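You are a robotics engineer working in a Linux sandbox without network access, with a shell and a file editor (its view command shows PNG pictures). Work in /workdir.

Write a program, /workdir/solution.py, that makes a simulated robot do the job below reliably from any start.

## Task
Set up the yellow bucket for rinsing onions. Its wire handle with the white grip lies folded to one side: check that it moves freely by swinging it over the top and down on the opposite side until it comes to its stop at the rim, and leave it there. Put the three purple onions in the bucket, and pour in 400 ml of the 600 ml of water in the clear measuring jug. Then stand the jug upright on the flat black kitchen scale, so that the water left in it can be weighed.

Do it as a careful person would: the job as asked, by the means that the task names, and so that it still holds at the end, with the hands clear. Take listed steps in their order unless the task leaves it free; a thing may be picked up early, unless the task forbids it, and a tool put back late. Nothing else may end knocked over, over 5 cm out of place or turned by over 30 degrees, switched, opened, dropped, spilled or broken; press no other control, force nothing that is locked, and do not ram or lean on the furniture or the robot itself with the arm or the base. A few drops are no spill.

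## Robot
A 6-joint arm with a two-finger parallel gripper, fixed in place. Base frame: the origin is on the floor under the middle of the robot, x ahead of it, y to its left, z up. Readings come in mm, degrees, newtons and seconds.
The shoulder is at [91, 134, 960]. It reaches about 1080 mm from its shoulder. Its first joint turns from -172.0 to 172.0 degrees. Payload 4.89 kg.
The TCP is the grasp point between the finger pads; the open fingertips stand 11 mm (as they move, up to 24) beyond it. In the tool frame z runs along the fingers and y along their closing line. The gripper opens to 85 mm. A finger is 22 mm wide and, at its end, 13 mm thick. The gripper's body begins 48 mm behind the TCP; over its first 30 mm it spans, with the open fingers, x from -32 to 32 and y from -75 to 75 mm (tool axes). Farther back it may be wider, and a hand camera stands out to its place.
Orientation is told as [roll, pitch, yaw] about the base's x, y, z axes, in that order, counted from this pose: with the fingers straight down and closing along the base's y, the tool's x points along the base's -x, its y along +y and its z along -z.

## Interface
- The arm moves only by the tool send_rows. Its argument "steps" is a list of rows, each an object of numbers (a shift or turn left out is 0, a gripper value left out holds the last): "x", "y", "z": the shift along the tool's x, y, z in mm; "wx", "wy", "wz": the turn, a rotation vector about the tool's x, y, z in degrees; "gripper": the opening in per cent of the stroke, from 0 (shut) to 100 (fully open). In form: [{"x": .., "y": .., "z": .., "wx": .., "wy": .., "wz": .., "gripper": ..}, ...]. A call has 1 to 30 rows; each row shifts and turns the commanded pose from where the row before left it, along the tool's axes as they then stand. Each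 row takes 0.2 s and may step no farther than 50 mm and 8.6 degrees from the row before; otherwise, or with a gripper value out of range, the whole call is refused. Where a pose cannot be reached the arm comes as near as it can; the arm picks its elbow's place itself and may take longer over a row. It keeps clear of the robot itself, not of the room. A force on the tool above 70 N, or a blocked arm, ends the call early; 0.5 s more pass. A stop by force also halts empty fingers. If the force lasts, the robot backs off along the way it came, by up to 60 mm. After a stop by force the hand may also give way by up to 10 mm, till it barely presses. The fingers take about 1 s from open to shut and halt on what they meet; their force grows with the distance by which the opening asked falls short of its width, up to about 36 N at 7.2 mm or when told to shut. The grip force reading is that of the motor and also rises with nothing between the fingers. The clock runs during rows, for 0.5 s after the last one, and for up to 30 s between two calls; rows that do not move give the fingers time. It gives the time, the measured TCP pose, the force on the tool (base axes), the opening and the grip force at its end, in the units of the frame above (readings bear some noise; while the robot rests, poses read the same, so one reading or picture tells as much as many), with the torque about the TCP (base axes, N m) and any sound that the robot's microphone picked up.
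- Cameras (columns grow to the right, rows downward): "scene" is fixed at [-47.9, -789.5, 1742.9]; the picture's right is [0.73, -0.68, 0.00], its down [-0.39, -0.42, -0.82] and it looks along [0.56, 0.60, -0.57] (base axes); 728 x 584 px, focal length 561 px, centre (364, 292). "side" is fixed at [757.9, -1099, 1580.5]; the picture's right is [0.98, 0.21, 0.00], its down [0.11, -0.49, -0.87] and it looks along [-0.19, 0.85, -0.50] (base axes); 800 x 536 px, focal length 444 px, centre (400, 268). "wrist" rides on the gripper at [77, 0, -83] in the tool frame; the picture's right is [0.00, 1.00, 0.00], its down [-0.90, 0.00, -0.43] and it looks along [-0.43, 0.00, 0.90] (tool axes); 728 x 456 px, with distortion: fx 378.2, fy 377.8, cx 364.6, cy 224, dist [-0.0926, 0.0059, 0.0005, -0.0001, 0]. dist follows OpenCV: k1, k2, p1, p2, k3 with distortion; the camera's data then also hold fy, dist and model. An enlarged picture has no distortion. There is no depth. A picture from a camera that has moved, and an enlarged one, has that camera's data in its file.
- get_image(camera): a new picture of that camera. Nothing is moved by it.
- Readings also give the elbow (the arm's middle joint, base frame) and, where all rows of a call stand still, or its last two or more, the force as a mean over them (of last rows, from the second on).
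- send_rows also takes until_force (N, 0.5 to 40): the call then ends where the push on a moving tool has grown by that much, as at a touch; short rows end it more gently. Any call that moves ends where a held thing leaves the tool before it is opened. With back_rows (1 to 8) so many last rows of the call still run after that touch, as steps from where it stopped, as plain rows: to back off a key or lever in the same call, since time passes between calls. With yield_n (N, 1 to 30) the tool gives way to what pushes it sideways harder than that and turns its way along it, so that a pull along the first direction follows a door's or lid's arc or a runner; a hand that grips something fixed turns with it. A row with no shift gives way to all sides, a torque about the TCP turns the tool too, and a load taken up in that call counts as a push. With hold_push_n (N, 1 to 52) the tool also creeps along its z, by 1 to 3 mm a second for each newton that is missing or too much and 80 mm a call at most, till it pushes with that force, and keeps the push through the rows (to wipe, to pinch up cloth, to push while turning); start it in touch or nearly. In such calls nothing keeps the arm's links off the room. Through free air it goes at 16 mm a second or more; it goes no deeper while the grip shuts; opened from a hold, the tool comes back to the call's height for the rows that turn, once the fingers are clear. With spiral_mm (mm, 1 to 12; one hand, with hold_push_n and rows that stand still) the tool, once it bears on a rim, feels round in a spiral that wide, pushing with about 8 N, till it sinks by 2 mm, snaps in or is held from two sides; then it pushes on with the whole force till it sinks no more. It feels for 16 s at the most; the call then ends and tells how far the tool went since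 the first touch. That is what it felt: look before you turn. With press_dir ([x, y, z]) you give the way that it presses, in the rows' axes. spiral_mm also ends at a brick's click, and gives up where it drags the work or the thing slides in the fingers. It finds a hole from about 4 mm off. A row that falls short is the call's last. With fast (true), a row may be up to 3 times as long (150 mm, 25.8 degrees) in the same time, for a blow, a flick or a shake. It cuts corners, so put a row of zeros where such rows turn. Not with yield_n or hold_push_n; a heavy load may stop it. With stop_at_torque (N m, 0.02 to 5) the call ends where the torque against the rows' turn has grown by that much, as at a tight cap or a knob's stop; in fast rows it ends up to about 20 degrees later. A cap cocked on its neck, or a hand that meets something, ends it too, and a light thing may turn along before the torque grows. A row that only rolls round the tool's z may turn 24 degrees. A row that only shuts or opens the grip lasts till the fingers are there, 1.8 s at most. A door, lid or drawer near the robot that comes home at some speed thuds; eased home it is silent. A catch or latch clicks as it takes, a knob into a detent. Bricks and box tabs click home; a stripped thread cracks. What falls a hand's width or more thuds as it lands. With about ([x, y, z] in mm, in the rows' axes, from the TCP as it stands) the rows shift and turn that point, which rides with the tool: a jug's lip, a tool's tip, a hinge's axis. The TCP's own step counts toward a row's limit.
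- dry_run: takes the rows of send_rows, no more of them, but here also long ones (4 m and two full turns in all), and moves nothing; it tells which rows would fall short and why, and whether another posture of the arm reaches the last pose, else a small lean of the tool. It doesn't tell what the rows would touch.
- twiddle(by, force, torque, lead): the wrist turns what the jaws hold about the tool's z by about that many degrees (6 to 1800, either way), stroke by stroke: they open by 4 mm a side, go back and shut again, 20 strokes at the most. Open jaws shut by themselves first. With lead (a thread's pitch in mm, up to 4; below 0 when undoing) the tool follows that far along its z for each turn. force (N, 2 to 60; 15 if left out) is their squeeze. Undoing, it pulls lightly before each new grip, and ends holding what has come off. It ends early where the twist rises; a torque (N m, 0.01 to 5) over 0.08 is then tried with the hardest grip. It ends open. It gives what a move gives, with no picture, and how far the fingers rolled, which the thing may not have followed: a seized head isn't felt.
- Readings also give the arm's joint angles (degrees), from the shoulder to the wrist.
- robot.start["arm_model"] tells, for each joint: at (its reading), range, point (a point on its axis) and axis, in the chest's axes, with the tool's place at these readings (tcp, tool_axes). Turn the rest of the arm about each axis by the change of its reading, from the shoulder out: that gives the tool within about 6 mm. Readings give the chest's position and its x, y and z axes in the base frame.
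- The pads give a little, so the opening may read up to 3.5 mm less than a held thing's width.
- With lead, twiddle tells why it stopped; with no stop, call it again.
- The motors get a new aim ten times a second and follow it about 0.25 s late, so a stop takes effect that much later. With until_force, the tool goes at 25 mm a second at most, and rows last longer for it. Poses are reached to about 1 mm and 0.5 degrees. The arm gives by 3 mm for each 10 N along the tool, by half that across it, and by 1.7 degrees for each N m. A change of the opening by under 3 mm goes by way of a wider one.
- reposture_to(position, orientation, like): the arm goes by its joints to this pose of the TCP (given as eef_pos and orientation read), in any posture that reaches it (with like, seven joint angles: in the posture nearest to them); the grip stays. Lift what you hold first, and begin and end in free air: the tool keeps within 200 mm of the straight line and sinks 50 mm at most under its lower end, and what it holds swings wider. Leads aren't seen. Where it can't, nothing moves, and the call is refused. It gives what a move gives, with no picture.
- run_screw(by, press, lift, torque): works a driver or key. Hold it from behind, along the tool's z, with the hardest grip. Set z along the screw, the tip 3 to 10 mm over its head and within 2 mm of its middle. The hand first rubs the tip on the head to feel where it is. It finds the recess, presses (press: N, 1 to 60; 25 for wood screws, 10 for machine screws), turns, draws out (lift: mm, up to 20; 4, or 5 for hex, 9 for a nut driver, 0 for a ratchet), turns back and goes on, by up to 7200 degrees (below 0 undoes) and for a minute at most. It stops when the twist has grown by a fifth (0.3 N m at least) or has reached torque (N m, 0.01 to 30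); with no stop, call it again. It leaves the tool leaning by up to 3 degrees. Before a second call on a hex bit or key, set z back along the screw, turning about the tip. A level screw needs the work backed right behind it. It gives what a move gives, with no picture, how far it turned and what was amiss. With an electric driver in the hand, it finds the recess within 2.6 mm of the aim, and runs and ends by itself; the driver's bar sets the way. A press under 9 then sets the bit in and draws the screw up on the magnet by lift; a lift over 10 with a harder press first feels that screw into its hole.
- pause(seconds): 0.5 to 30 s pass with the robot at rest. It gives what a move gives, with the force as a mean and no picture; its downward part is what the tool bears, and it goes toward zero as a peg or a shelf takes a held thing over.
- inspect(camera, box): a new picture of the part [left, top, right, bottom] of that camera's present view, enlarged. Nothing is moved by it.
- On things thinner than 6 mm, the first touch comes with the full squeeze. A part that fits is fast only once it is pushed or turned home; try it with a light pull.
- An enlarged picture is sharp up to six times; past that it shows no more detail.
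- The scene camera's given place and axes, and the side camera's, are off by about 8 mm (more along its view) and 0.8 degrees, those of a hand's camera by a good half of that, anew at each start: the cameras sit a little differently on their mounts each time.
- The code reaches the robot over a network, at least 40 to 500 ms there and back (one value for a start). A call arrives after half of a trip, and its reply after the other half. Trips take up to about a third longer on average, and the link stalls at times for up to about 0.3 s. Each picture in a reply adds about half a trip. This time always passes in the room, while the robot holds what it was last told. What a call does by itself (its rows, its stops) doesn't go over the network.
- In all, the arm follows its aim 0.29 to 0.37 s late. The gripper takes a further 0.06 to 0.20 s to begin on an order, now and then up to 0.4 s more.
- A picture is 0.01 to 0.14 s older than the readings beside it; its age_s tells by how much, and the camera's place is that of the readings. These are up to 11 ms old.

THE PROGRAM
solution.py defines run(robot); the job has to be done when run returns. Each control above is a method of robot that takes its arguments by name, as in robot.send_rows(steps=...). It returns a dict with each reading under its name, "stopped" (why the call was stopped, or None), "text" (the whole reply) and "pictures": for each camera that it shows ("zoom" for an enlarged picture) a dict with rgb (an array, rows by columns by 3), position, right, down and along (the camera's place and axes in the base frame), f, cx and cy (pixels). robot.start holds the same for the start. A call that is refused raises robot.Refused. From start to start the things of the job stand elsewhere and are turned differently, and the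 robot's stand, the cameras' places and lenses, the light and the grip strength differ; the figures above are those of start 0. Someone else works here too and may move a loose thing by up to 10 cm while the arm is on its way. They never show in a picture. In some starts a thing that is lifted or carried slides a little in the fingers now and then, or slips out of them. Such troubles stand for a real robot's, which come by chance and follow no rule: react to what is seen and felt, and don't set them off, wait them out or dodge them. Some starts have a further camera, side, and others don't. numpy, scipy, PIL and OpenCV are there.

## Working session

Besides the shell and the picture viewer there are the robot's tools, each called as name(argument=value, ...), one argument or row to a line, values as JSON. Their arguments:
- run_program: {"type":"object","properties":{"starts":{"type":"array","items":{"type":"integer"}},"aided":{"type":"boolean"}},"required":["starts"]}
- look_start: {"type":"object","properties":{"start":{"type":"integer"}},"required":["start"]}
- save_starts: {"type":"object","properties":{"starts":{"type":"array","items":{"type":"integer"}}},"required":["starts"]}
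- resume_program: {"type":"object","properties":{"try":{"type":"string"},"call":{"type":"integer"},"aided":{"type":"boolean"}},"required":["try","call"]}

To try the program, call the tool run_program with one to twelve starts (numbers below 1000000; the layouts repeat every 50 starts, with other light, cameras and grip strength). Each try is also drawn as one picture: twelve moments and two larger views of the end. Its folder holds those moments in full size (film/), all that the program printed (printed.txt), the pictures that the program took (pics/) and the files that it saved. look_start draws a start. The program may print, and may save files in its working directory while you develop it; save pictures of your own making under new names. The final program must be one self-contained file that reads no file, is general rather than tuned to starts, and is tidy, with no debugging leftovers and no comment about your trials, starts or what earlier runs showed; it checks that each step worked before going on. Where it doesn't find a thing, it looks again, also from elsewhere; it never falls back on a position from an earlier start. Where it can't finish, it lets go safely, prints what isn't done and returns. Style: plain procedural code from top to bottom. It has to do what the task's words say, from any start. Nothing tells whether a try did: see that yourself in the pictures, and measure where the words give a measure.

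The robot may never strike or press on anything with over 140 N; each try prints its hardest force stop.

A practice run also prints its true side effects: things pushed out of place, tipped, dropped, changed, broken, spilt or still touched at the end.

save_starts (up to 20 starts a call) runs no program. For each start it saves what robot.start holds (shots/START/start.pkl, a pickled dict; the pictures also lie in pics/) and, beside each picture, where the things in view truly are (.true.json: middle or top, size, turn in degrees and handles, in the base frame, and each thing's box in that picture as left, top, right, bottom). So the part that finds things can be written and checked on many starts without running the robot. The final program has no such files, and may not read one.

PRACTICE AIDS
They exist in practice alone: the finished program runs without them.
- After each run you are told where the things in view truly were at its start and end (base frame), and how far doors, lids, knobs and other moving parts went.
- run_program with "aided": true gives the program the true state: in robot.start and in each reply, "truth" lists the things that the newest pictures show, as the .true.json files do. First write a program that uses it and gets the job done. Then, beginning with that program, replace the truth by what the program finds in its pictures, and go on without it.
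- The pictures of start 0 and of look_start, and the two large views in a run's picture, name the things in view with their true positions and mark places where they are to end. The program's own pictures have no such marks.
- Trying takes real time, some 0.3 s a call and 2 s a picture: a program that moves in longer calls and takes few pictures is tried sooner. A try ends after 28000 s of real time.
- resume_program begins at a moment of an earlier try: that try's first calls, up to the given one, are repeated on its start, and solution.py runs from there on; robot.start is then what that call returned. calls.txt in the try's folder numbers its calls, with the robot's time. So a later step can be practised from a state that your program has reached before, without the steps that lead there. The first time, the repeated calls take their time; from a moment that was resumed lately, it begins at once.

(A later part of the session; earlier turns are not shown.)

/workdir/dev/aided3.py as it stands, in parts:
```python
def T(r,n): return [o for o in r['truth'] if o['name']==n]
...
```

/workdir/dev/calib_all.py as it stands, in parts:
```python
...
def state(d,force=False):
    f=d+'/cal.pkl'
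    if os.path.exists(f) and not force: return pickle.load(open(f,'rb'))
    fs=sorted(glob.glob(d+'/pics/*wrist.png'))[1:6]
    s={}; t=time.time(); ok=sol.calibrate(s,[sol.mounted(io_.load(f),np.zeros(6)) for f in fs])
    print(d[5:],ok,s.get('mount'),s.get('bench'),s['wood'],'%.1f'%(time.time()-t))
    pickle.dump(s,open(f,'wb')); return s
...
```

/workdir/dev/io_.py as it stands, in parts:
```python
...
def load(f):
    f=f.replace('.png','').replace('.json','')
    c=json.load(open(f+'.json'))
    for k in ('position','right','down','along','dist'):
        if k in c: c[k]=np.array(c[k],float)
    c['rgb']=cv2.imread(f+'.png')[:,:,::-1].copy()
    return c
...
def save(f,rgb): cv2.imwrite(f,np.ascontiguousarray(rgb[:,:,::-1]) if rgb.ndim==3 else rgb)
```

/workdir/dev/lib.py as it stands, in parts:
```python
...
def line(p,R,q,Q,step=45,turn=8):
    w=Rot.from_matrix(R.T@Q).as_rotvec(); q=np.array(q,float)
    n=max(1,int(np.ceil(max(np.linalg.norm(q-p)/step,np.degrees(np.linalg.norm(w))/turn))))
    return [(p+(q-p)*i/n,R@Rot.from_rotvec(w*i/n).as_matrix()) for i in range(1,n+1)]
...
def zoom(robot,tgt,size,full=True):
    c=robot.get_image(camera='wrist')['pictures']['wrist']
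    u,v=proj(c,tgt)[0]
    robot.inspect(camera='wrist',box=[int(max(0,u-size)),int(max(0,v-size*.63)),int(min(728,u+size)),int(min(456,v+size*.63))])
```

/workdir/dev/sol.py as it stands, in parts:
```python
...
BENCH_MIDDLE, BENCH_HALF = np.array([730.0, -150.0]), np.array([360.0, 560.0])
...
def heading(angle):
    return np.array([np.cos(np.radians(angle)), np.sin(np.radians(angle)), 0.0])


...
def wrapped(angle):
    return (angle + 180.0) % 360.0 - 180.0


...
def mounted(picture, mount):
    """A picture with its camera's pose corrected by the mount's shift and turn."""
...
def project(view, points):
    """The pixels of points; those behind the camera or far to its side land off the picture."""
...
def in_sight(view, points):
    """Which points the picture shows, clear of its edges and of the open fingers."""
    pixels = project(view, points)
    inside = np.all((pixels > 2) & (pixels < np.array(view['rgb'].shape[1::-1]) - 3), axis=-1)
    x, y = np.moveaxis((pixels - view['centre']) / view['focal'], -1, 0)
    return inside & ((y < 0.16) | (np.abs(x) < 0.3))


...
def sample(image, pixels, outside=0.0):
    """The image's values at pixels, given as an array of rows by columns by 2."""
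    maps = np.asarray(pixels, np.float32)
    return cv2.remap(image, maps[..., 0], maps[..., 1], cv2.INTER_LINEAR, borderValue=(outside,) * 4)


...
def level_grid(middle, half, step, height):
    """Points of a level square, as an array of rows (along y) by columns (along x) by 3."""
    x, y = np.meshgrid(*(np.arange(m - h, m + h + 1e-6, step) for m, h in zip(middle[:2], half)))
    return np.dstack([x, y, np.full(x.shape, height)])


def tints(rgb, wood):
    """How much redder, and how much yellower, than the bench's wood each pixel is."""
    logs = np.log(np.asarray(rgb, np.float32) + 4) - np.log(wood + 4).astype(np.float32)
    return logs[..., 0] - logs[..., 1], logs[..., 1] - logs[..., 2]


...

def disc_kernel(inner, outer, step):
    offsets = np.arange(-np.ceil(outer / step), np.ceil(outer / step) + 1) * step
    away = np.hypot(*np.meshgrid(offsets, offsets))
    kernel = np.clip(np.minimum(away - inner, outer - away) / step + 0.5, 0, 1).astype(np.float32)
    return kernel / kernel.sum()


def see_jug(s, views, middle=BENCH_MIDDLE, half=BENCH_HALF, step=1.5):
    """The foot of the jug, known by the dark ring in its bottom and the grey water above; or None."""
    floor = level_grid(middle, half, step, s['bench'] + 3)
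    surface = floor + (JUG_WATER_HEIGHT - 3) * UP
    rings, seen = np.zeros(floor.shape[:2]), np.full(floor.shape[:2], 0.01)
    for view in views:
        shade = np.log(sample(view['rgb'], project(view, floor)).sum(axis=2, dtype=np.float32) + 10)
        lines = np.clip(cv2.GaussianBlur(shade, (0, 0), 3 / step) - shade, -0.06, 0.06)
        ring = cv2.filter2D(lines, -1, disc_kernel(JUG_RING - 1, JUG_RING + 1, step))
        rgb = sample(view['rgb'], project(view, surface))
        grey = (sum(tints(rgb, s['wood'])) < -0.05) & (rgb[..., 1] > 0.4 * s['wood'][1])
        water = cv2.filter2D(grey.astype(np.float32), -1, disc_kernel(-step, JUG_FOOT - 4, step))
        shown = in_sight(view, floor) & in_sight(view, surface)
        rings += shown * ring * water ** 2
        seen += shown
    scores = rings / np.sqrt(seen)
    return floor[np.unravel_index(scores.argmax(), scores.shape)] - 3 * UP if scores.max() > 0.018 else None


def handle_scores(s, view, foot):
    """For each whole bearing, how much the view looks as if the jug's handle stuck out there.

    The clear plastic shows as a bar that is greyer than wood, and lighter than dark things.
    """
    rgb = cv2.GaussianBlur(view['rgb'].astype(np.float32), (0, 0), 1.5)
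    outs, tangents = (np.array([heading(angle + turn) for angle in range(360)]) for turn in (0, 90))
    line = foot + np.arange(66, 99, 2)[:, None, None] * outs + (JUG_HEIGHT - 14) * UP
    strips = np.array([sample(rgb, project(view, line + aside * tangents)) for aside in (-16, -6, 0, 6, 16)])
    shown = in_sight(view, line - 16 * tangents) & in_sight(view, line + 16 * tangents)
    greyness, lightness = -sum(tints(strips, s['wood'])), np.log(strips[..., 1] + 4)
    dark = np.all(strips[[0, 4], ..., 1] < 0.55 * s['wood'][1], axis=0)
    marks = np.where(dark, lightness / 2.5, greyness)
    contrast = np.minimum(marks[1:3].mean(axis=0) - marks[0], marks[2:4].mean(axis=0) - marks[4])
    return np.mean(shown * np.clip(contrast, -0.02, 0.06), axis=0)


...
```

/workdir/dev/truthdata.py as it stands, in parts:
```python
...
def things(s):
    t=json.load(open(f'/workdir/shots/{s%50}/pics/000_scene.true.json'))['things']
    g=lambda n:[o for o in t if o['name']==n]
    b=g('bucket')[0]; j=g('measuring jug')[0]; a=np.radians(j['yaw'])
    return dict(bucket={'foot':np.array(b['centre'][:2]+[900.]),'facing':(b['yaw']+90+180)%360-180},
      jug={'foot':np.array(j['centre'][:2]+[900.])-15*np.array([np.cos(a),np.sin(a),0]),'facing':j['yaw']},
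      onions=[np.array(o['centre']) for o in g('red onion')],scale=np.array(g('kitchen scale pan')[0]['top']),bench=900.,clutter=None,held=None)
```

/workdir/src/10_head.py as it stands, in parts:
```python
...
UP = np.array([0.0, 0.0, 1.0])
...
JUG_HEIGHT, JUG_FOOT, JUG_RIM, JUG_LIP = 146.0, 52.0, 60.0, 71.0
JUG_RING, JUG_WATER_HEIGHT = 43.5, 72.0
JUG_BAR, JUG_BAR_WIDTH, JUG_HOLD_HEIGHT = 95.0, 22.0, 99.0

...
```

```bash
cd /workdir; cat src/50_steps.py src/60_steps.py; cat dev/aided3.py dev/logwrap.py
```

```text
# ---------------------------------------------------------------- the bucket's handle

def handle_pose(bucket, style, angle, reach, opening, lean):
    """The pose and opening that bring the lower finger's tip to a point of SWING.

    The fingers straddle the wire style['spot'] degrees round its bow from the grip, where the
    bucket's spout is not in the way, and the hand may sway along the wire to stay within reach.
    """
    side, hinge = heading(bucket['facing']), heading(bucket['facing'] + 90)
    a, spot, slope = np.radians([angle, style['spot'], angle - lean])
    outwards = np.cos(spot) * (np.sin(a) * side + np.cos(a) * UP) + np.sin(spot) * hinge
    falling = np.cos(a) * side - np.sin(a) * UP
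    along = np.sin(slope) * falling - np.cos(slope) * outwards
    closing = style['roll'] * (np.cos(slope) * falling + np.sin(slope) * outwards)
    axes = np.stack([np.cross(closing, along), closing, along], 1) @ about_y(style['sway'])
    tip = [-11.0 * np.sign(style['sway']), style['roll'] * opening / 2 * np.clip(angle / 12, -1, 1),
           24.0 - 13.0 * (opening / OPEN) ** 3]
    return bucket['foot'] + HINGE_HEIGHT * UP + reach * outwards - axes @ tip, axes, opening


def swing_pose(bucket, style, station):
    """The pose at a row of SWING, or between two, with the leans that the arm can reach."""
    columns = (*SWING.T[:3], style['leans'])
    return handle_pose(bucket, style, *(np.interp(station, range(len(SWING)), c) for c in columns))


def reachable_leans(bucket, style):
    """For each row of SWING, the nearest lean that the arm can reach; None if one has none."""
    leans = []
    for station, (angle, reach, opening, wish) in enumerate(SWING):
        leeway = 16 if UNDER <= station <= LIFTED else 44
        for change in sorted(range(-leeway, leeway + 1, 4), key=abs):
            if inverse(*handle_pose(bucket, style, angle, reach + 4, opening, wish + change)[:2]) is not None:
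                leans.append(wish + change)
                break
        else:
            return None
    return np.array(leans)


def plan_swing(s):
    """Where to take the wire and how to hold the hand.

    A finger that leans too little, or is too near the hinge, pushes the light bucket away.
    """
    bucket, styles = s['bucket'], []
    for spot, side, roll, sway in itertools.product((30, 38, 46, 54), (1, -1), (1, -1), range(-48, 49, 12)):
        style = {'spot': side * spot, 'roll': roll, 'sway': sway, 'leans': None}
        style['leans'] = reachable_leans(bucket, style)
        if style['leans'] is not None:
            miss = np.abs(style['leans'] - SWING[:, 3])
            styles.append((spot ** 3 / 3500 + miss[UNDER:OVER].mean() + miss.mean() + 0.15 * abs(sway), style))
    for _, style in sorted(styles, key=lambda entry: entry[0]):
        poses = [swing_pose(bucket, style, station) for station in np.arange(0, CLEAR + 0.1, 0.5)]
        path = joint_path(poses)
        if path is not None and min(clearance(s, q, pose[2], pads=False) for q, pose in zip(path, poses)) > 3:
            return style
    raise Unfinished("the bucket's handle is out of reach")


def swing_along(s, style, first, last, step, **options):
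    """Go from one row of SWING to another. False if cut short."""
    def pose_at(share):
        return swing_pose(s['bucket'], style, first + share * (last - first))
    return (move(s, *pose_at(0)[:2], step=step, **options)
            and follow(s, paced(pose_at, step, 4.0), **options))


# ---------------------------------------------------------------- the onions

def plan_onion_grasp(s, onion):
    """The hand's axes that leave most room around an onion, as near to upright as may be."""
    roll, best = measured_joints(s)[5], None
    for lean, facing in itertools.product((0, 12, -12, 24, -24, 36), range(-180, 180, 15)):
        axes = hand_axes(facing, lean)
        path = joint_path([(onion - back * axes[:, 2], axes) for back in (0, 40, 80, 120)])
        if path is None:
            continue
        gap = min(clearance(s, q, ignore=onion) for q in path)
        score = min(gap, 15) + 0.3 * min(gap, 40) - 0.3 * abs(lean) - abs(path[0, 5] - roll) / 50
        if best is None or score > best[0]:
            best = (score, axes)
    if best is None:
        raise Unfinished('an onion is out of reach')
    return best[1]


def plan_release(s):
    """The pose low in the bucket to let an onion go, beside those that are in it."""
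    foot, roll, best = s['bucket']['foot'], measured_joints(s)[5], None
    for lean, facing, shift in itertools.product((0, 10, -10), range(-180, 180, 20), (15, 35)):
        axes, lowest = hand_axes(facing, lean), None
        for height in range(320, 50, -10):
            place = foot + shift * heading(facing) + height * UP
            q = inverse(place, axes)
            if q is None or clearance(s, q) < 12:
                break
            lowest = (height + abs(q[5] - roll) / 20 + 0.3 * abs(lean), place, axes)
        if lowest and (best is None or lowest[0] < best[0]):
            best = lowest
    if best is None or best[1][2] > foot[2] + 200:
        raise Unfinished('the hand cannot reach down into the bucket')
    return best[1:]


def fetch_onion(s, onion):
    axes = plan_onion_grasp(s, onion)
    travel(s, onion - 120 * axes[:, 2], axes)
    look(s)
    move(s, onion - 3 * axes[:, 2], step=25)
    set_fingers(s, 0)
    s['onions'] = [other for other in s['onions'] if other is not onion]
    s['held'] = np.array([[0, 0, 3, ONION_RADIUS + 2]])
    w = finger_gap(s)
    ok = move(s, onion - 120 * axes[:, 2], step=20)
    place, axes = plan_release(s)
    above = np.append(place[:2], s['bench'] + 320)
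    ok = ok and travel(s, above, axes)
    ok = ok and move(s, place, step=30)
    print('onion', w, finger_gap(s), ok, round(place[2]), s['reading']['stopped'])
    set_fingers(s, OPEN)
    s['held'] = None
    if ok:
        move(s, above, step=35)
    look(s)
    s['onions'].append(np.append(place[:2], s['bench'] + 35))


# ---------------------------------------------------------------- the jug

def jug_hand_axes(spout, tilt, roll):
    """The hand on the jug's handle, the spout towards a bearing and tipped down by `tilt`."""
    return about_z(spout) @ about_y(tilt) @ hand_axes(roll)


def standing_pose(foot, spout, roll):
    """The hand on the handle of the upright jug whose foot is at a place."""
    return foot - JUG_BAR * heading(spout) + JUG_HOLD_HEIGHT * UP, jug_hand_axes(spout, 0, roll)


def pouring_pose(bucket, spout, tilt, roll):
    """The hand with the jug's lip over the bucket and all of the jug just above the rim."""
    turn = about_z(spout) @ about_y(tilt)
    drop = (turn @ [JUG_LIP - JUG_FOOT, 0, JUG_HEIGHT])[2]
    lip = bucket['foot'] - 10 * heading(spout) + (BUCKET_HEIGHT + 15 + max(drop, 10)) * UP
    position = lip + turn @ [-JUG_LIP - JUG_BAR, 0, JUG_HOLD_HEIGHT - JUG_HEIGHT]
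    return position, jug_hand_axes(spout, tilt, roll)


def entry_poses(bucket, spout, roll, pull):
    """The way from upright, `pull` nearer to the robot, to the tilt at which water is yet to run."""
    inwards = -heading(bearing(bucket['foot'] - BASE))

    def pose_at(share):
        position, axes = pouring_pose(bucket, spout, ENTRY_TILT * share, roll)
        return position + pull * (1 - share) * inwards, axes
    return pose_at


def plan_pour(s, roll):
    """The spout's bearing for the pour, and the way into it."""
    bucket, now, best = s['bucket'], measured_joints(s), None
    for spout, pull in itertools.product(range(-180, 180, 10), (0, 40, 80, 120, 160, 200, 240)):
        entry = entry_poses(bucket, spout, roll, pull)
        poses = [entry(share) for share in np.linspace(0, 1, 6)]
        path = joint_path(poses + [pouring_pose(bucket, spout, tilt, roll) for tilt in range(40, 91, 10)])
        if path is None or min(clearance(s, q, JUG_BAR_WIDTH) for q in path) < 5:
            continue
        cost = np.abs(path[:, 4] - 90).max() + abs(path[0, 5] - now[5]) / 8 + pull / 10
        cost += 3 * max(0, 25 - path[:, 2].min())
        if best is None or cost < best[0]:
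            best = (cost, spout, entry)
    if best is None:
        raise Unfinished('the arm cannot tip the jug over the bucket')
    return best[1:]
def T(r,n): return [o for o in r['truth'] if o['name']==n]
def run(robot):
    r=robot.start
    s={'robot':robot,'reading':r,'held':None,'clutter':None,'mount':np.zeros(6),'bench':900.}
    s['lens']=mounted(r['pictures']['wrist'],s['mount']); s['lens']['axes']=measured_pose(s)[1].T@s['lens']['axes']
    r=robot.get_image(camera='scene'); j=T(r,'measuring jug')[0]
    s['jug']={'foot':np.array(j['centre'][:2]+[900.])-15*heading(j['yaw']),'facing':j['yaw']}
    s['onions']=[np.array(o['centre']) for o in T(r,'red onion')]
    out=[]; rng=np.random.default_rng(); E=rng.uniform(-2.5,2.5,3); last={}
    def update(r,tag):
        b=T(r,'bucket')[0]; old=dict(last)
        last.update({'foot':np.array(b['centre'][:2]+[900.]),'facing':wrapped(b['yaw']+90)})
        s['bucket']={'foot':last['foot']+E,'facing':last['facing']+E[0]}
        if old:
            d=last['foot']-old['foot']; h=T(r,'bucket handle')
            out.append(f"{tag}: {d@heading(old['facing']):.0f},{d@heading(old['facing']+90):.0f},{wrapped(last['facing']-old['facing']):.0f} h{h[0]['now'] if h else None}")
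            return np.linalg.norm(d)
    def check(tag): rest(s,.5); return update(robot.get_image(camera='wrist'),tag)
    update(r,'')
    for _ in range(3):
        style=plan_swing(s)
        travel(s,*swing_pose(s['bucket'],style,0)[:2])
        if check('entry')>4: continue
        ok=[swing_along(s,style,0,BESIDE,10,until_force=4)]
        if check('low')<4: break
        move(s,measured_pose(s)[0]+60*UP)
    ok+=[swing_along(s,style,BESIDE,UNDER,4),swing_along(s,style,UNDER,LIFTED,5)]
    ok+=[swing_along(s,style,LIFTED,OVER,8)]
    check('over')
    l=reachable_leans(s['bucket'],style)
    if l is not None: style['leans'][OVER+1:]=l[OVER+1:]
    ok+=[swing_along(s,style,OVER,DOWN,6,until_force=4)]
    check('down')
    ok+=[swing_along(s,style,DOWN,CLEAR,8)]
    check('end')
    print(E.round(1),style['spot'],style['sway'],l is not None,all(ok) or ok,' | '.join(out[1:]))


import pickle, traceback
_run = run
class _Log:
    def __init__(self, robot): self._r = robot; self.start = robot.start; self.Refused = robot.Refused; self.log = [('start', {}, {k: v for k, v in robot.start.items() if k != 'pictures'})]
    def __getattr__(self, name):
        f = getattr(self._r, name)
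        def call(**kw):
            r = f(**kw)
            self.log.append((name, kw, {k: v for k, v in r.items() if k != 'pictures'}))
            return r
        return call
def run(robot):
    w = _Log(robot)
    try: _run(w)
    finally: pickle.dump(w.log, open('log.pkl', 'wb'))
```

```bash
cd /workdir; cat dev/calib_all.py dev/test_see.py dev/io_.py dev/truthdata.py dev/aided1.py; ls runs/013_start44 runs/013_start44/pics | head -50
```

```text
import sys,time,pickle,os; sys.path.insert(0,'/workdir/dev')
import numpy as np,cv2,sol,io_,truthdata,glob
np.set_printoptions(precision=2,suppress=True,linewidth=200)
def state(d,force=False):
    f=d+'/cal.pkl'
    if os.path.exists(f) and not force: return pickle.load(open(f,'rb'))
    fs=sorted(glob.glob(d+'/pics/*wrist.png'))[1:6]
    s={}; t=time.time(); ok=sol.calibrate(s,[sol.mounted(io_.load(f),np.zeros(6)) for f in fs])
    print(d[5:],ok,s.get('mount'),s.get('bench'),s['wood'],'%.1f'%(time.time()-t))
    pickle.dump(s,open(f,'wb')); return s
if __name__=='__main__':
    for p in sys.argv[1:]:
        for d in sorted(glob.glob(f'runs/{p}*')): state(d,True)
import sys,time; sys.path.insert(0,'/workdir/dev'); sys.path.insert(0,'/workdir')
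import numpy as np,cv2,sol,io_,truthdata,glob,mont,calib_all
np.set_printoptions(precision=1,suppress=True,linewidth=200)
for d in sorted(sum([glob.glob(f'runs/{p}*') for p in sys.argv[1:]],[])):
    st=int(d.split('start')[1]); T=truthdata.things(st); s=calib_all.state(d)
    V=[sol.mounted(io_.load(f),s['mount']) for f in sorted(glob.glob(d+'/pics/*wrist.png'))[1:]]
    Z=[sol.mounted(io_.load(f),s['mount']) for f in sorted(glob.glob(d+'/pics/*zoom.png'))]
    t=time.time(); print('==',d)
    e=lambda a,b:None if a is None else (a-b)[:2]
    f,sp=sol.see_bucket(s,V[:5]); print('bucket',e(f,T['bucket']['foot']),sp and round(sol.wrapped(sp-T['bucket']['facing']),1),'%.1fs'%(time.time()-t),end=' | ')
    for v in V[5:9]:
        f,sp=sol.see_bucket(s,[v]); print(e(f,T['bucket']['foot']),sp and round(sol.wrapped(sp-T['bucket']['facing']),1),end=' | ')
    t=time.time(); print('\nonions',end=' ')
    for v in V[:5]: print([round(min(sol.flat_distance(o,k) for k in T['onions'])) for o in sol.see_onions(s,v)],end=' ')
    print('%.1fs'%(time.time()-t)); t=time.time()
    j=sol.see_jug(s,V[:5]); print('jug',e(j,T['jug']['foot']),'%.1fs'%(time.time()-t),end=' ')
    if len(Z)==3 and j is not None:
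        for z in Z:
            jj=sol.see_jug(s,[z],j,np.array([170,170]),0.75); sc=sol.handle_scores(s,z,j); b=sol.best_bearing(sc)
            print(e(jj,T['jug']['foot']),'%.3f'%sc.max(),b and round(sol.wrapped(b-T['jug']['facing']),1),end=' | ')
    t=time.time(); print('\nscale',e(sol.see_scale(s,V[:5]),T['scale']),'%.1fs'%(time.time()-t))
import json,cv2,numpy as np,glob,os
def load(f):
    f=f.replace('.png','').replace('.json','')
    c=json.load(open(f+'.json'))
    for k in ('position','right','down','along','dist'):
        if k in c: c[k]=np.array(c[k],float)
    c['rgb']=cv2.imread(f+'.png')[:,:,::-1].copy()
    return c
def run_dir(n): return glob.glob(f'/workdir/runs/{n:03d}_*')[0]
def pic(n,k): return load(glob.glob(run_dir(n)+f'/pics/{k:03d}_*.png')[0])
def save(f,rgb): cv2.imwrite(f,np.ascontiguousarray(rgb[:,:,::-1]) if rgb.ndim==3 else rgb)
import json,numpy as np
def things(s):
    t=json.load(open(f'/workdir/shots/{s%50}/pics/000_scene.true.json'))['things']
    g=lambda n:[o for o in t if o['name']==n]
    b=g('bucket')[0]; j=g('measuring jug')[0]; a=np.radians(j['yaw'])
    return dict(bucket={'foot':np.array(b['centre'][:2]+[900.]),'facing':(b['yaw']+90+180)%360-180},
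      jug={'foot':np.array(j['centre'][:2]+[900.])-15*np.array([np.cos(a),np.sin(a),0]),'facing':j['yaw']},
      onions=[np.array(o['centre']) for o in g('red onion')],scale=np.array(g('kitchen scale pan')[0]['top']),bench=900.,clutter=None,held=None)

def T(r,n): return [o for o in r['truth'] if o['name']==n]
def run(robot):
    r=robot.start
    s={'robot':robot,'reading':r,'held':None,'clutter':None,'mount':np.zeros(6),'bench':900.}
    s['pose']=measured_pose(s)
    s['lens']=mounted(r['pictures']['wrist'],s['mount']); s['lens']['axes']=s['pose'][1].T@s['lens']['axes']
    def update(r):
        b=T(r,'bucket')[0]; j=T(r,'measuring jug')[0]
        s['bucket']={'foot':np.array(b['centre'][:2]+[900.]),'facing':wrapped(b['yaw']+90)}
        s['jug']={'foot':np.array(j['centre'][:2]+[900.])-15*heading(j['yaw']),'facing':j['yaw']}
        s['onions']=[np.array(o['centre']) for o in T(r,'red onion')]
    update(r); pan=np.array(T(r,'kitchen scale pan')[0]['top'])
    for x,y,z,f,l in ((580,-360,1290,80,10),(470,-150,1390,0,0),(630,40,1330,-90,0),(690,-170,1250,-160,-10),(560,-330,1250,-20,5)):
        travel(s,np.array([x,y,z],float),hand_axes(f,l)); look(s)
    rim=s['bucket']['foot']+230*UP
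    a=bearing(rim-BASE)
    for f,sl,d in ((a,25,400),(a+80,25,400),(a+150,0,300)):
        if go_to_view(s,rim,f,sl,d): look(s)
        else: print('no view',f)
    swing_handle(s)
    for o in sorted(s['onions'],key=lambda o:o[0]): fetch_onion(s,o)
    jug=s['jug']; mid=jug['foot']+90*UP
    for f,sl,d in ((60,25,330),(-30,0,330),(-110,25,330)):
        if go_to_view(s,mid,f,sl,d): look(s,mid,110)
        else: print('no view',f)
    spout=jug['facing']+180
    roll=0 if inverse(*standing_pose(jug['foot'],spout,0)) is not None else 180
    p,R=standing_pose(jug['foot'],spout,roll)
    travel(s,p+110*UP,R); look(s)
    move(s,p,step=20); w0=rest(s,5)[2]; set_fingers(s,0)
    s['jug']=None
    move(s,p+40*UP,step=8); w1=rest(s,10)[2]; look(s)
    sp,entry=plan_pour(s,roll)
    up=raised(s,measured_joints(s),entry(0)[0][2]-900)
    move(s,*forward(up)[:2],step=20)
    travel(s,*entry(0),step=25,turn=4)
    follow(s,paced(entry,15,2))
    out=[]
    for t in (40,44,48,52,56,60,63,66,68,70):
        move(s,*pouring_pose(s['bucket'],sp,t,roll),turn=1)
        a=rest(s,2)[2]; b=rest(s,5)[2]; out.append((t,round((a-w1)*102),round((b-w1)*102)))
        if t in(56,70): look(s); robot.get_image(camera='side')
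    print(w0,w1,sp,out)
    follow(s,paced(lambda u:pouring_pose(s['bucket'],sp,70+u*(ENTRY_TILT-70),roll),20,3))
    follow(s,paced(lambda u:entry(1-u),20,3))
    print((rest(s,10)[2]-w1)*102)
    p,R=standing_pose(pan,0,roll)
    travel(s,p+60*UP,R,step=30,turn=5)
    move(s,p-6*UP,step=8,until_force=3)
    print(s['reading']['stopped'],s['pose'][0]-p)
    set_fingers(s,OPEN); move(s,p+120*UP); look(s)
    robot.inspect(camera='side',box=(project(mounted(r['pictures']['side'],np.zeros(6)),pan)[[0,1,0,1]]+[-90,-70,90,60]).astype(int).tolist())
runs/013_start44:
cal.pkl
calls.txt
film
film.png
pics
printed.txt
solution.py

runs/013_start44/pics:
000_scene.json
000_scene.png
000_side.json
000_side.png
000_wrist.json
000_wrist.png
004_wrist.json
004_wrist.png
008_wrist.json
008_wrist.png
012_wrist.json
012_wrist.png
016_wrist.json
016_wrist.png
020_wrist.json
020_wrist.png
021_scene.json
021_scene.png
025_wrist.json
025_wrist.png
029_wrist.json
029_wrist.png
033_wrist.json
033_wrist.png
039_wrist.json
039_wrist.png
054_wrist.json
054_wrist.png
058_zoom.json
058_zoom.png
062_zoom.json
062_zoom.png
066_zoom.json
066_zoom.png
```

View /workdir/start0/pics/000_scene.png

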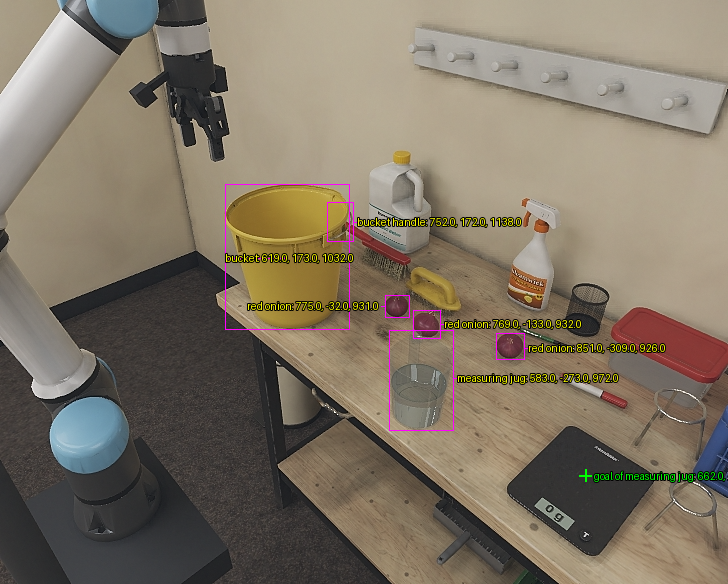

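```bash
cd /workdir; cat src/*.py > dev/sol.py; cat > dev/dbg_jug.py <<'EOF'
import sys,time; sys.path.insert(0,'/workdir/dev'); sys.path.insert(0,'/workdir')
import numpy as np,cv2,sol,io_,truthdata,glob,mont,calib_all
rows=[]
for d in ['runs/013_start44','runs/013_start46','runs/013_start12','runs/013_start38']:
    st=int(d.split('start')[1]); T=truthdata.things(st); s=calib_all.state(d)
    V=[sol.mounted(io_.load(f),s['mount']) for f in sorted(glob.glob(d+'/pics/*wrist.png'))[1:6]]
    Z=[sol.mounted(io_.load(f),s['mount']) for f in sorted(glob.glob(d+'/pics/*zoom.png'))]
    ims=[]
    for v in V+Z[1:2]:
        P=sol.level_grid(T['jug']['foot'],np.array([120,120]),1.0,s['bench']+3)
        im=sol.sample(v['rgb'],sol.project(v,P)).copy()
        for a in range(0,360,30):
            p=120+43.5*sol.heading(a); cv2.circle(im,(int(round(p[0])),int(round(p[1]))),1,(255,0,0),-1)
        ims.append(im)
    rows.append(np.hstack(ims))
io_.save('m.png',np.vstack(rows))
EOF
python3 dev/dbg_jug.py
```

```text
(no output)
```

View /workdir/m.png

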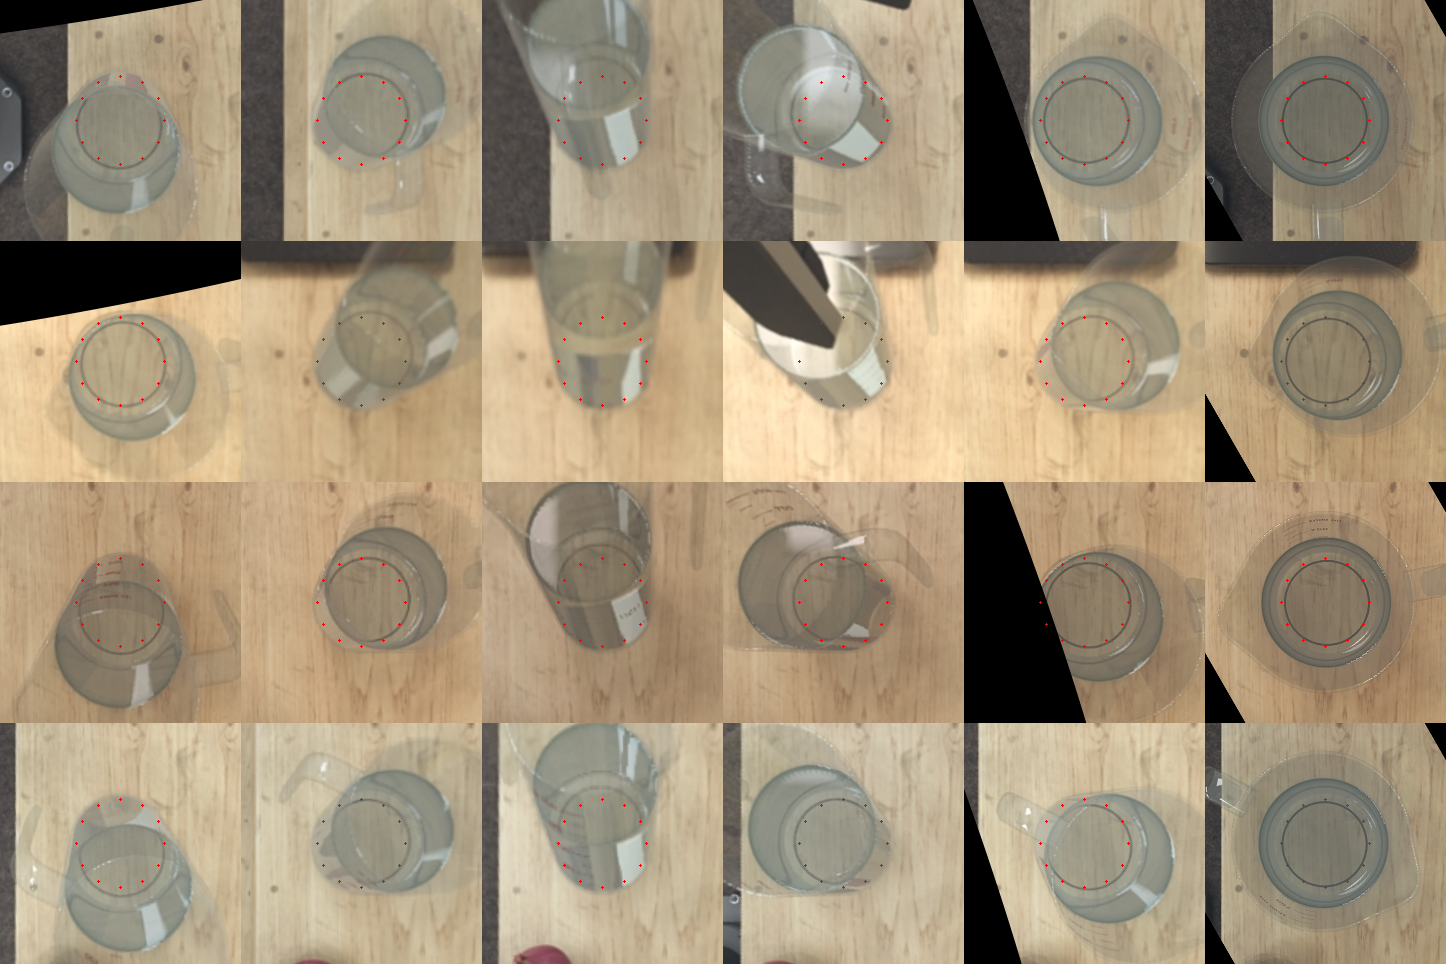

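```bash
cd /workdir; cat > dev/dbg_jug2.py <<'EOF'
import sys,time; sys.path.insert(0,'/workdir/dev'); sys.path.insert(0,'/workdir')
import numpy as np,cv2,sol,io_,truthdata,glob,mont,calib_all
H=np.arange(0,150,1.0); R=np.arange(30,70,0.5); tot=np.zeros((len(H),len(R))); n=0; tot2=np.zeros_like(tot)
A=np.array([sol.heading(a) for a in range(0,360,4)])
for d in ['runs/013_start44','runs/013_start46','runs/013_start12','runs/013_start38','runs/013_start41']:
    st=int(d.split('start')[1]); T=truthdata.things(st); s=calib_all.state(d)
    V=[sol.mounted(io_.load(f),s['mount']) for f in sorted(glob.glob(d+'/pics/*wrist.png'))[1:6]]
    Z=[sol.mounted(io_.load(f),s['mount']) for f in sorted(glob.glob(d+'/pics/*zoom.png'))]
    for v in V+Z:
        f=np.append(T['jug']['foot'][:2],s['bench'])
        if not sol.in_sight(v,f[None])[0]: continue
        sh=np.log(v['rgb'].sum(axis=2,dtype=np.float32)+10); g=cv2.GaussianBlur(-sum(sol.tints(v['rgb'],s['wood'])),(0,0),1)
        for i,h in enumerate(H):
            P=f+R[:,None,None]*A+h*sol.UP
            a=sol.sample(sh,sol.project(v,P))
            tot[i,4:-4]+=np.clip((a[:-8]+a[8:])/2-a[4:-4],-.06,.06).mean(axis=1)
            a=sol.sample(g,sol.project(v,P))
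            tot2[i,4:-4]+=np.clip(a[:-8]-a[8:],-.1,.1).mean(axis=1)
        n+=1
tot/=n; tot2/=n
for t in (tot,tot2):
  u=t.copy()
  for k in range(4):
    i,j=np.unravel_index(u.argmax(),u.shape); print(H[i],R[j],u.max()); u[max(0,i-12):i+12,max(0,j-6):j+6]=0
im=np.hstack([np.clip(128+t/np.abs(t).max()*127,0,255).astype(np.uint8)[::-1] for t in (tot,tot2)])
cv2.imwrite('m.png',cv2.resize(im,None,fx=4,fy=4,interpolation=cv2.INTER_NEAREST))
EOF
python3 dev/dbg_jug2.py
```

```text
79.0 51.5 0.03101658196246717
23.0 40.0 0.024059670060523786
144.0 56.5 0.008185312955174596
25.0 54.5 0.007212131381675135
79.0 53.5 0.08203713009133935
73.0 56.5 0.06021841238252819
91.0 51.5 0.041455560371105094
67.0 59.5 0.04005106175209221
```

View /workdir/m.png

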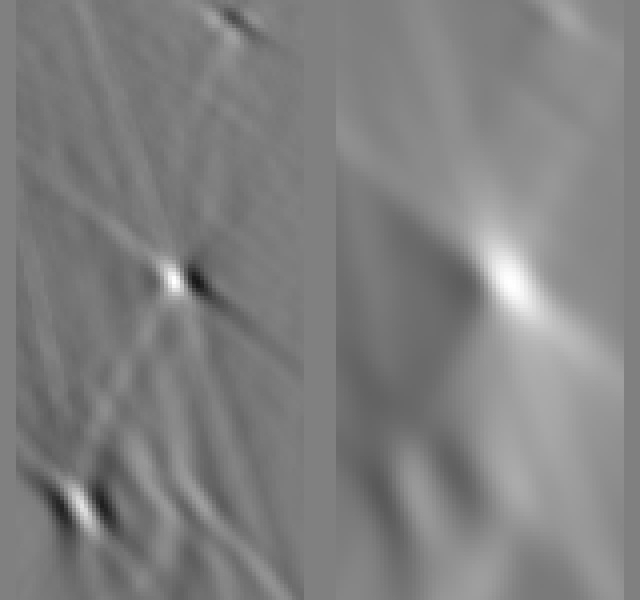

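```bash
cd /workdir; python3 - <<'EOF'
import re
p='src/10_head.py'; t=open(p).read()
t=t.replace("JUG_RING, JUG_WATER_HEIGHT = 43.5, 72.0\n","JUG_RING, JUG_RING_HEIGHT, JUG_WATER, JUG_WATER_HEIGHT = 40.0, 23.0, 53.0, 79.0\n")
open(p,'w').write(t)
p='src/40_things.py'; t=open(p).read()
a=t.index("def see_jug("); b=t.index("def handle_scores(")
t=t[:a]+'''def ring_darkness(view, points, radius, step):
    """For each point of a level grid, how much a circle around it looks like a fine dark line."""
    shade = np.log(sample(view['rgb'], project(view, points)).sum(axis=2, dtype=np.float32) + 10)
    lines = np.clip(cv2.GaussianBlur(shade, (0, 0), 3 / step) - shade, -0.06, 0.06)
    return cv2.filter2D(lines, -1, disc_kernel(radius - 0.8, radius + 0.8, step))


def jug_scores(s, views, floor, step):
    """For each point of the bench, how well a jug there fits the dark ring in its bottom,
    the dark edge of its water, and the greyness of the water against the wood around it."""
    ring, water = floor + JUG_RING_HEIGHT * UP, floor + JUG_WATER_HEIGHT * UP
    marks, seen = np.zeros((3, *floor.shape[:2])), np.full(floor.shape[:2], 0.01)
    for view in views:
        grey = np.clip(-sum(tints(sample(view['rgb'], project(view, water)), s['wood'])), -0.05, 0.25)
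        edge = disc_kernel(JUG_WATER - 5, JUG_WATER - 1, step) - disc_kernel(JUG_WATER + 2, JUG_WATER + 6, step)[
            4:-4, 4:-4] if False else None
        inside, outside = (cv2.filter2D(grey, -1, disc_kernel(r - 2, r + 2, step))
                           for r in (JUG_WATER - 3, JUG_WATER + 4))
        shown = in_sight(view, ring) & in_sight(view, water)
        marks += shown * np.array([ring_darkness(view, ring, JUG_RING, step),
                                   ring_darkness(view, water, JUG_WATER - 1.5, step), inside - outside])
        seen += shown
    return marks / seen, seen


'''+t[b:]
open(p,'w').write(t)
EOF
cat src/*.py > dev/sol.py; cat > dev/dbg_jug3.py <<'EOF'
import sys,time; sys.path.insert(0,'/workdir/dev'); sys.path.insert(0,'/workdir')
import numpy as np,cv2,sol,io_,truthdata,glob,mont,calib_all
np.set_printoptions(precision=3,suppress=True,linewidth=200)
for d in sorted(glob.glob('runs/013*')):
    st=int(d.split('start')[1]); T=truthdata.things(st); s=calib_all.state(d)
    V=[sol.mounted(io_.load(f),s['mount']) for f in sorted(glob.glob(d+'/pics/*wrist.png'))[1:6]]
    Z=[sol.mounted(io_.load(f),s['mount']) for f in sorted(glob.glob(d+'/pics/*zoom.png'))]
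    fl=sol.level_grid(sol.BENCH_MIDDLE,sol.BENCH_HALF,1.5,s['bench'])
    near=np.linalg.norm((fl-T['jug']['foot'])[...,:2],axis=2)<15
    print(d)
    for name,vs in [('all',V)]+[(i,[v]) for i,v in enumerate(V+Z)]:
        t=time.time(); m,seen=sol.jug_scores(s,vs,fl,1.5)
        sc=np.cbrt(np.prod(np.maximum(m,0),axis=0))*np.sqrt(seen)
        i=np.unravel_index((sc*near).argmax(),sc.shape); j=np.unravel_index((sc*~near).argmax(),sc.shape)
        print('  ',name,(fl[i]-T['jug']['foot'])[:2].round(1),'%.3f'%sc[i],m[:,i[0],i[1]],int(seen[i]),' other %.3f'%sc[j],m[:,j[0],j[1]],int(seen[j]),fl[j][:2].round(),'%.1f'%(time.time()-t))
EOF
python3 dev/dbg_jug3.py
```

```text
runs/013_start0
   all [-0.5  0.1] 0.111 [0.027 0.032 0.14 ] 5  other 0.025 [0.01  0.013 0.041] 2 [ 572. -572.] 3.6
   0 [-0.5  0.1] 0.061 [0.036 0.038 0.161] 1  other 0.015 [0.019 0.02  0.008] 1 [ 388. -304.] 0.9
   1 [-0.5  0.1] 0.057 [0.031 0.042 0.137] 1  other 0.022 [0.013 0.019 0.044] 1 [ 572. -572.] 0.7
   2 [-0.5  0.1] 0.030 [0.009 0.032 0.101] 1  other 0.022 [0.007 0.02  0.076] 1 [370.  52.] 0.7
   3 [-0.5  1.6] 0.026 [0.024 0.006 0.116] 1  other 0.014 [0.011 0.009 0.028] 1 [ 487. -132.] 0.7
   4 [-0.5  0.1] 0.070 [0.042 0.044 0.184] 1  other 0.020 [0.009 0.017 0.052] 1 [ 577. -574.] 0.7
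runs/013_start12
   all [ 0.7 -0.4] 0.118 [0.029 0.038 0.132] 5  other 0.016 [0.008 0.005 0.021] 3 [ 608. -485.] 3.9
   0 [ 2.2 -0.4] 0.056 [0.03  0.036 0.157] 1  other 0.015 [0.01  0.009 0.04 ] 1 [ 992. -143.] 0.8
   1 [ 2.2 -0.4] 0.065 [0.039 0.045 0.153] 1  other 0.017 [0.015 0.011 0.032] 1 [ 994. -329.] 0.7
   2 [ 0.7 -0.4] 0.039 [0.017 0.036 0.097] 1  other 0.017 [0.008 0.014 0.04 ] 1 [ 606. -486.] 0.6
   3 [ 2.2 -0.4] 0.048 [0.022 0.04  0.122] 1  other 0.011 [0.006 0.007 0.03 ] 1 [ 572. -236.] 0.7
   4 [ 0.7 -0.4] 0.059 [0.044 0.032 0.142] 1  other 0.015 [0.003 0.019 0.057] 1 [ 577. -530.] 0.7
   5 [ 0.7 -0.4] 0.057 [0.023 0.04  0.202] 1  other 0.014 [0.01  0.009 0.034] 1 [ 380. -149.] 0.7
   6 [2.2 1.1] 0.062 [0.028 0.043 0.199] 1  other 0.007 [0.004 0.002 0.031] 1 [ 562. -228.] 0.7
   7 [2.2 1.1] 0.053 [0.025 0.035 0.169] 1  other 0.008 [0.006 0.012 0.007] 1 [ 385. -310.] 0.7
runs/013_start38
   all [0.1 1.2] 0.124 [0.03  0.041 0.139] 5  other 0.021 [0.008 0.009 0.022] 3 [ 577. -528.] 4.1
   0 [0.1 1.2] 0.055 [0.03  0.041 0.137] 1  other 0.011 [0.008 0.01  0.017] 1 [452. -94.] 0.7
   1 [0.1 1.2] 0.058 [0.033 0.043 0.134] 1  other 0.019 [0.011 0.015 0.037] 1 [ 576. -527.] 0.7
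   2 [ 0.1 -0.3] 0.039 [0.019 0.033 0.095] 1  other 0.020 [0.009 0.021 0.041] 1 [370.  85.] 0.8
   3 [0.1 1.2] 0.060 [0.036 0.04  0.149] 1  other 0.017 [0.005 0.016 0.06 ] 1 [ 704. -514.] 0.7
   4 [-1.4  1.2] 0.068 [0.042 0.045 0.164] 1  other 0.018 [0.006 0.018 0.051] 1 [ 578. -530.] 0.7
   5 [0.1 1.2] 0.062 [0.027 0.044 0.195] 1  other 0.013 [0.01  0.007 0.03 ] 1 [ 448. -106.] 0.7
   6 [-1.4  1.2] 0.072 [0.037 0.049 0.206] 1  other 0.011 [0.007 0.015 0.013] 1 [ 462. -335.] 0.7
   7 [0.1 1.2] 0.056 [0.03  0.035 0.172] 1  other 0.015 [0.011 0.009 0.032] 1 [ 475. -119.] 0.8
runs/013_start41
   all [0.9 1.2] 0.105 [0.026 0.039 0.138] 4  other 0.021 [0.005 0.012 0.032] 3 [ 661. -528.] 3.1
   0 [0.9 1.2] 0.073 [0.045 0.048 0.179] 1  other 0.015 [0.013 0.013 0.021] 1 [ 456. -308.] 0.7
   1 [0.9 1.2] 0.055 [0.03  0.044 0.127] 1  other 0.019 [0.013 0.015 0.036] 1 [1090. -377.] 0.8
   2 [ 2.4 -4.8] 0.025 [0.016 0.022 0.048] 1  other 0.019 [0.01  0.015 0.046] 1 [462. -94.] 0.8
   3 [ 9.9 10.2] 0.009 [0.009 0.002 0.044] 1  other 0.016 [0.008 0.015 0.036] 1 [ 488. -113.] 0.9
   4 [0.9 1.2] 0.067 [0.037 0.048 0.163] 1  other 0.020 [0.013 0.026 0.025] 1 [ 876. -623.] 0.8
   5 [0.9 1.2] 0.059 [0.023 0.046 0.198] 1  other 0.011 [0.008 0.006 0.027] 1 [ 458. -354.] 0.6
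   6 [0.9 1.2] 0.083 [0.05  0.054 0.205] 1  other 0.016 [0.01  0.01  0.037] 1 [ 577. -494.] 0.9
   7 [2.4 1.2] 0.045 [0.014 0.037 0.177] 1  other 0.014 [0.009 0.011 0.028] 1 [ 691. -522.] 0.8
runs/013_start44
   all [-0.5 -0.5] 0.101 [0.028 0.027 0.121] 5  other 0.018 [0.008 0.008 0.019] 3 [ 578. -530.] 3.4
   0 [-0.5 -0.5] 0.049 [0.041 0.02  0.136] 1  other 0.013 [0.013 0.009 0.018] 1 [ 454. -383.] 0.8
   1 [-0.5  1. ] 0.056 [0.035 0.038 0.133] 1  other 0.018 [0.01  0.015 0.037] 1 [ 576. -527.] 0.6
   2 [-0.5 -0.5] 0.018 [0.004 0.015 0.093] 1  other 0.016 [0.008 0.016 0.034] 1 [ 600. -484.] 0.8
   3 [-0.5 -0.5] 0.020 [0.019 0.006 0.077] 1  other 0.015 [0.004 0.016 0.053] 1 [ 706. -510.] 0.7
   4 [-0.5 -0.5] 0.074 [0.048 0.051 0.163] 1  other 0.019 [0.007 0.02  0.047] 1 [ 578. -530.] 0.8
   5 [-0.5 -0.5] 0.061 [0.031 0.041 0.172] 1  other 0.013 [0.007 0.012 0.028] 1 [ 439. -166.] 0.7
   6 [-0.5 -0.5] 0.064 [0.043 0.04  0.15 ] 1  other 0.013 [0.008 0.01  0.024] 1 [ 452. -452.] 0.7
   7 [-0.5  1. ] 0.046 [0.029 0.027 0.123] 1  other 0.013 [0.011 0.01  0.021] 1 [ 462. -431.] 0.8
runs/013_start46
   all [ 0.2 -0.4] 0.094 [0.027 0.031 0.122] 4  other 0.016 [0.008 0.005 0.021] 3 [ 528. -527.] 3.3
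   0 [ 0.2 -0.4] 0.079 [0.056 0.047 0.185] 1  other 0.020 [0.014 0.016 0.035] 1 [1044. -312.] 0.9
   1 [ 0.2 -0.4] 0.040 [0.023 0.029 0.095] 1  other 0.018 [0.01  0.012 0.044] 1 [ 612. -528.] 0.8
   2 [ 1.7 -6.4] 0.017 [0.005 0.025 0.034] 1  other 0.016 [0.012 0.008 0.042] 1 [ 660. -485.] 0.7
   3 [-247.3 -337.9] 0.000 [0. 0. 0.] 0  other 0.011 [0.006 0.011 0.017] 1 [ 445. -126.] 0.8
   4 [ 0.2 -0.4] 0.061 [0.034 0.043 0.153] 1  other 0.013 [0.005 0.01  0.05 ] 1 [ 618. -491.] 0.8
   5 [ 0.2 -0.4] 0.066 [0.03  0.047 0.197] 1  other 0.010 [0.01  0.004 0.026] 1 [ 612. -358.] 0.7
   6 [0.2 1.1] 0.079 [0.051 0.046 0.208] 1  other 0.015 [0.01  0.013 0.024] 1 [ 580. -497.] 0.7
   7 [ 1.7 -0.4] 0.042 [0.025 0.019 0.157] 1  other 0.016 [0.015 0.009 0.029] 1 [ 649. -494.] 0.8
```

```bash
cd /workdir; python3 - <<'EOF'
p='src/40_things.py'; t=open(p).read()
a=t.index("def jug_scores("); b=t.index("def handle_scores(")
t=t[:a]+'''def see_jug(s, views, middle=BENCH_MIDDLE, half=BENCH_HALF, step=1.5):
    """The foot of the full jug, or None.

    It is known by the dark ring in its bottom, and by the dark edge and the greyness of its water.
    """
    floor = level_grid(middle, half, step, s['bench'])
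    ring, water = floor + JUG_RING_HEIGHT * UP, floor + JUG_WATER_HEIGHT * UP
    marks, seen = np.zeros((3, *floor.shape[:2])), np.full(floor.shape[:2], 0.01)
    for view in views:
        grey = np.clip(-sum(tints(sample(view['rgb'], project(view, water)), s['wood'])), -0.05, 0.25)
        inside, outside = (cv2.filter2D(grey, -1, ring_kernel(JUG_WATER + out, 4, step)) for out in (-3, 4))
        shown = in_sight(view, ring) & in_sight(view, water)
        marks += shown * np.array([ring_darkness(view, ring, JUG_RING, step),
                                   ring_darkness(view, water, JUG_WATER - 1.5, step), inside - outside])
        seen += shown
    scores = np.cbrt(np.prod(np.maximum(marks, 0), axis=0)) / np.sqrt(seen)
    return floor[np.unravel_index(scores.argmax(), scores.shape)] if scores.max() > 0.034 else None


'''+t[b:]
t=t.replace('''def disc_kernel(inner, outer, step):
    offsets = np.arange(-np.ceil(outer / step), np.ceil(outer / step) + 1) * step
    away = np.hypot(*np.meshgrid(offsets, offsets))
    kernel = np.clip(np.minimum(away - inner, outer - away) / step + 0.5, 0, 1).astype(np.float32)
    return kernel / kernel.sum()
''','''def ring_kernel(radius, width, step):
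    count = np.ceil((radius + width) / step)
    away = np.hypot(*np.mgrid[-count:count + 1, -count:count + 1]) * step
    kernel = np.clip((width / 2 - np.abs(away - radius)) / step + 0.5, 0, 1).astype(np.float32)
    return kernel / kernel.sum()
''').replace("disc_kernel(radius - 0.8, radius + 0.8, step)","ring_kernel(radius, 1.6, step)")
open(p,'w').write(t)
EOF
cat src/*.py > dev/sol.py; cat > dev/dbg_h.py <<'EOF'
import sys,time; sys.path.insert(0,'/workdir/dev'); sys.path.insert(0,'/workdir')
import numpy as np,cv2,sol,io_,truthdata,glob,mont,calib_all
np.set_printoptions(precision=3,suppress=True,linewidth=200)
rows=[]
for d in sorted(glob.glob('runs/013*'))[1:]+['runs/010_start44']:
    st=int(d.split('start')[1]); T=truthdata.things(st); s=calib_all.state(d)
    V=[sol.mounted(io_.load(f),s['mount']) for f in sorted(glob.glob(d+'/pics/*wrist.png'))[1:6]]
    Z=[sol.mounted(io_.load(f),s['mount']) for f in sorted(glob.glob(d+'/pics/*zoom.png'))][:3]
    j=sol.see_jug(s,V); print(d,(j-T['jug']['foot']))
    ims=[]
    for v in V+Z:
        sc=sol.handle_scores(s,v,j); aside=sol.wrapped(np.arange(360)-T['jug']['facing'])
        n=np.abs(aside)<15
        print('  (%.3f %+.0f | %.3f)'%(sc[n].max(),aside[n][sc[n].argmax()],sc[~n].max()),end='')
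    print()
    for v in [V[0],V[4]]+Z:
        P=sol.level_grid(j,np.array([130,130]),1.0,s['bench']+132)
        im=sol.sample(v['rgb'],sol.project(v,P)).copy()
        p=130+115*sol.heading(T['jug']['facing']); cv2.circle(im,(int(round(p[0])),int(round(p[1]))),2,(255,0,0),-1)
        ims.append(im)
    rows.append(np.hstack(ims))
io_.save('m.png',np.vstack(rows[:5]))
EOF
python3 dev/dbg_h.py
```

```text
runs/013_start12 [ 0.724 -0.362 -1.601]
  (0.036 +2 | 0.045)  (0.048 +2 | 0.012)  (0.016 -1 | 0.019)  (0.030 -2 | 0.028)  (0.049 -1 | 0.006)  (0.032 -1 | 0.025)  (0.050 +0 | 0.020)  (0.020 -1 | 0.028)
runs/013_start38 [ 0.135  1.19  -2.096]
  (0.025 +0 | 0.036)  (0.038 +1 | 0.025)  (0.056 +0 | 0.015)  (0.056 +2 | 0.038)  (0.051 +0 | 0.015)  (0.031 +3 | 0.025)  (0.036 +1 | 0.007)  (0.052 +1 | 0.029)
runs/013_start41 [ 0.94   1.157 -1.671]
  (0.037 -1 | 0.023)  (0.029 +0 | 0.027)  (0.021 +11 | 0.027)  (0.048 +1 | 0.029)  (0.024 +2 | 0.022)  (0.054 -2 | 0.021)  (0.046 +0 | 0.020)  (0.041 +1 | 0.015)
runs/013_start44 [-0.477 -0.509 -1.45 ]
  (0.042 +2 | 0.017)  (0.043 -1 | 0.025)  (0.017 +3 | 0.022)  (0.053 +0 | 0.027)  (0.050 +5 | 0.014)  (0.051 +2 | 0.013)  (0.057 -1 | 0.014)  (0.038 -1 | 0.036)
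runs/013_start46 [ 0.224 -0.362 -1.856]
  (0.033 -2 | 0.011)  (0.026 +3 | 0.030)  (0.008 +1 | 0.027)  (0.001 -2 | 0.030)  (0.034 +6 | 0.017)  (0.030 -1 | 0.020)  (0.048 +2 | 0.005)  (-0.004 +4 | 0.018)
runs/010_start44 [-0.477 -0.509 -1.102]
  (0.041 +1 | 0.018)  (0.043 -1 | 0.023)  (0.014 +3 | 0.024)  (0.054 +0 | 0.028)  (0.050 +5 | 0.015)  (0.049 +2 | 0.011)  (0.056 -1 | 0.017)  (0.041 -2 | 0.041)
```

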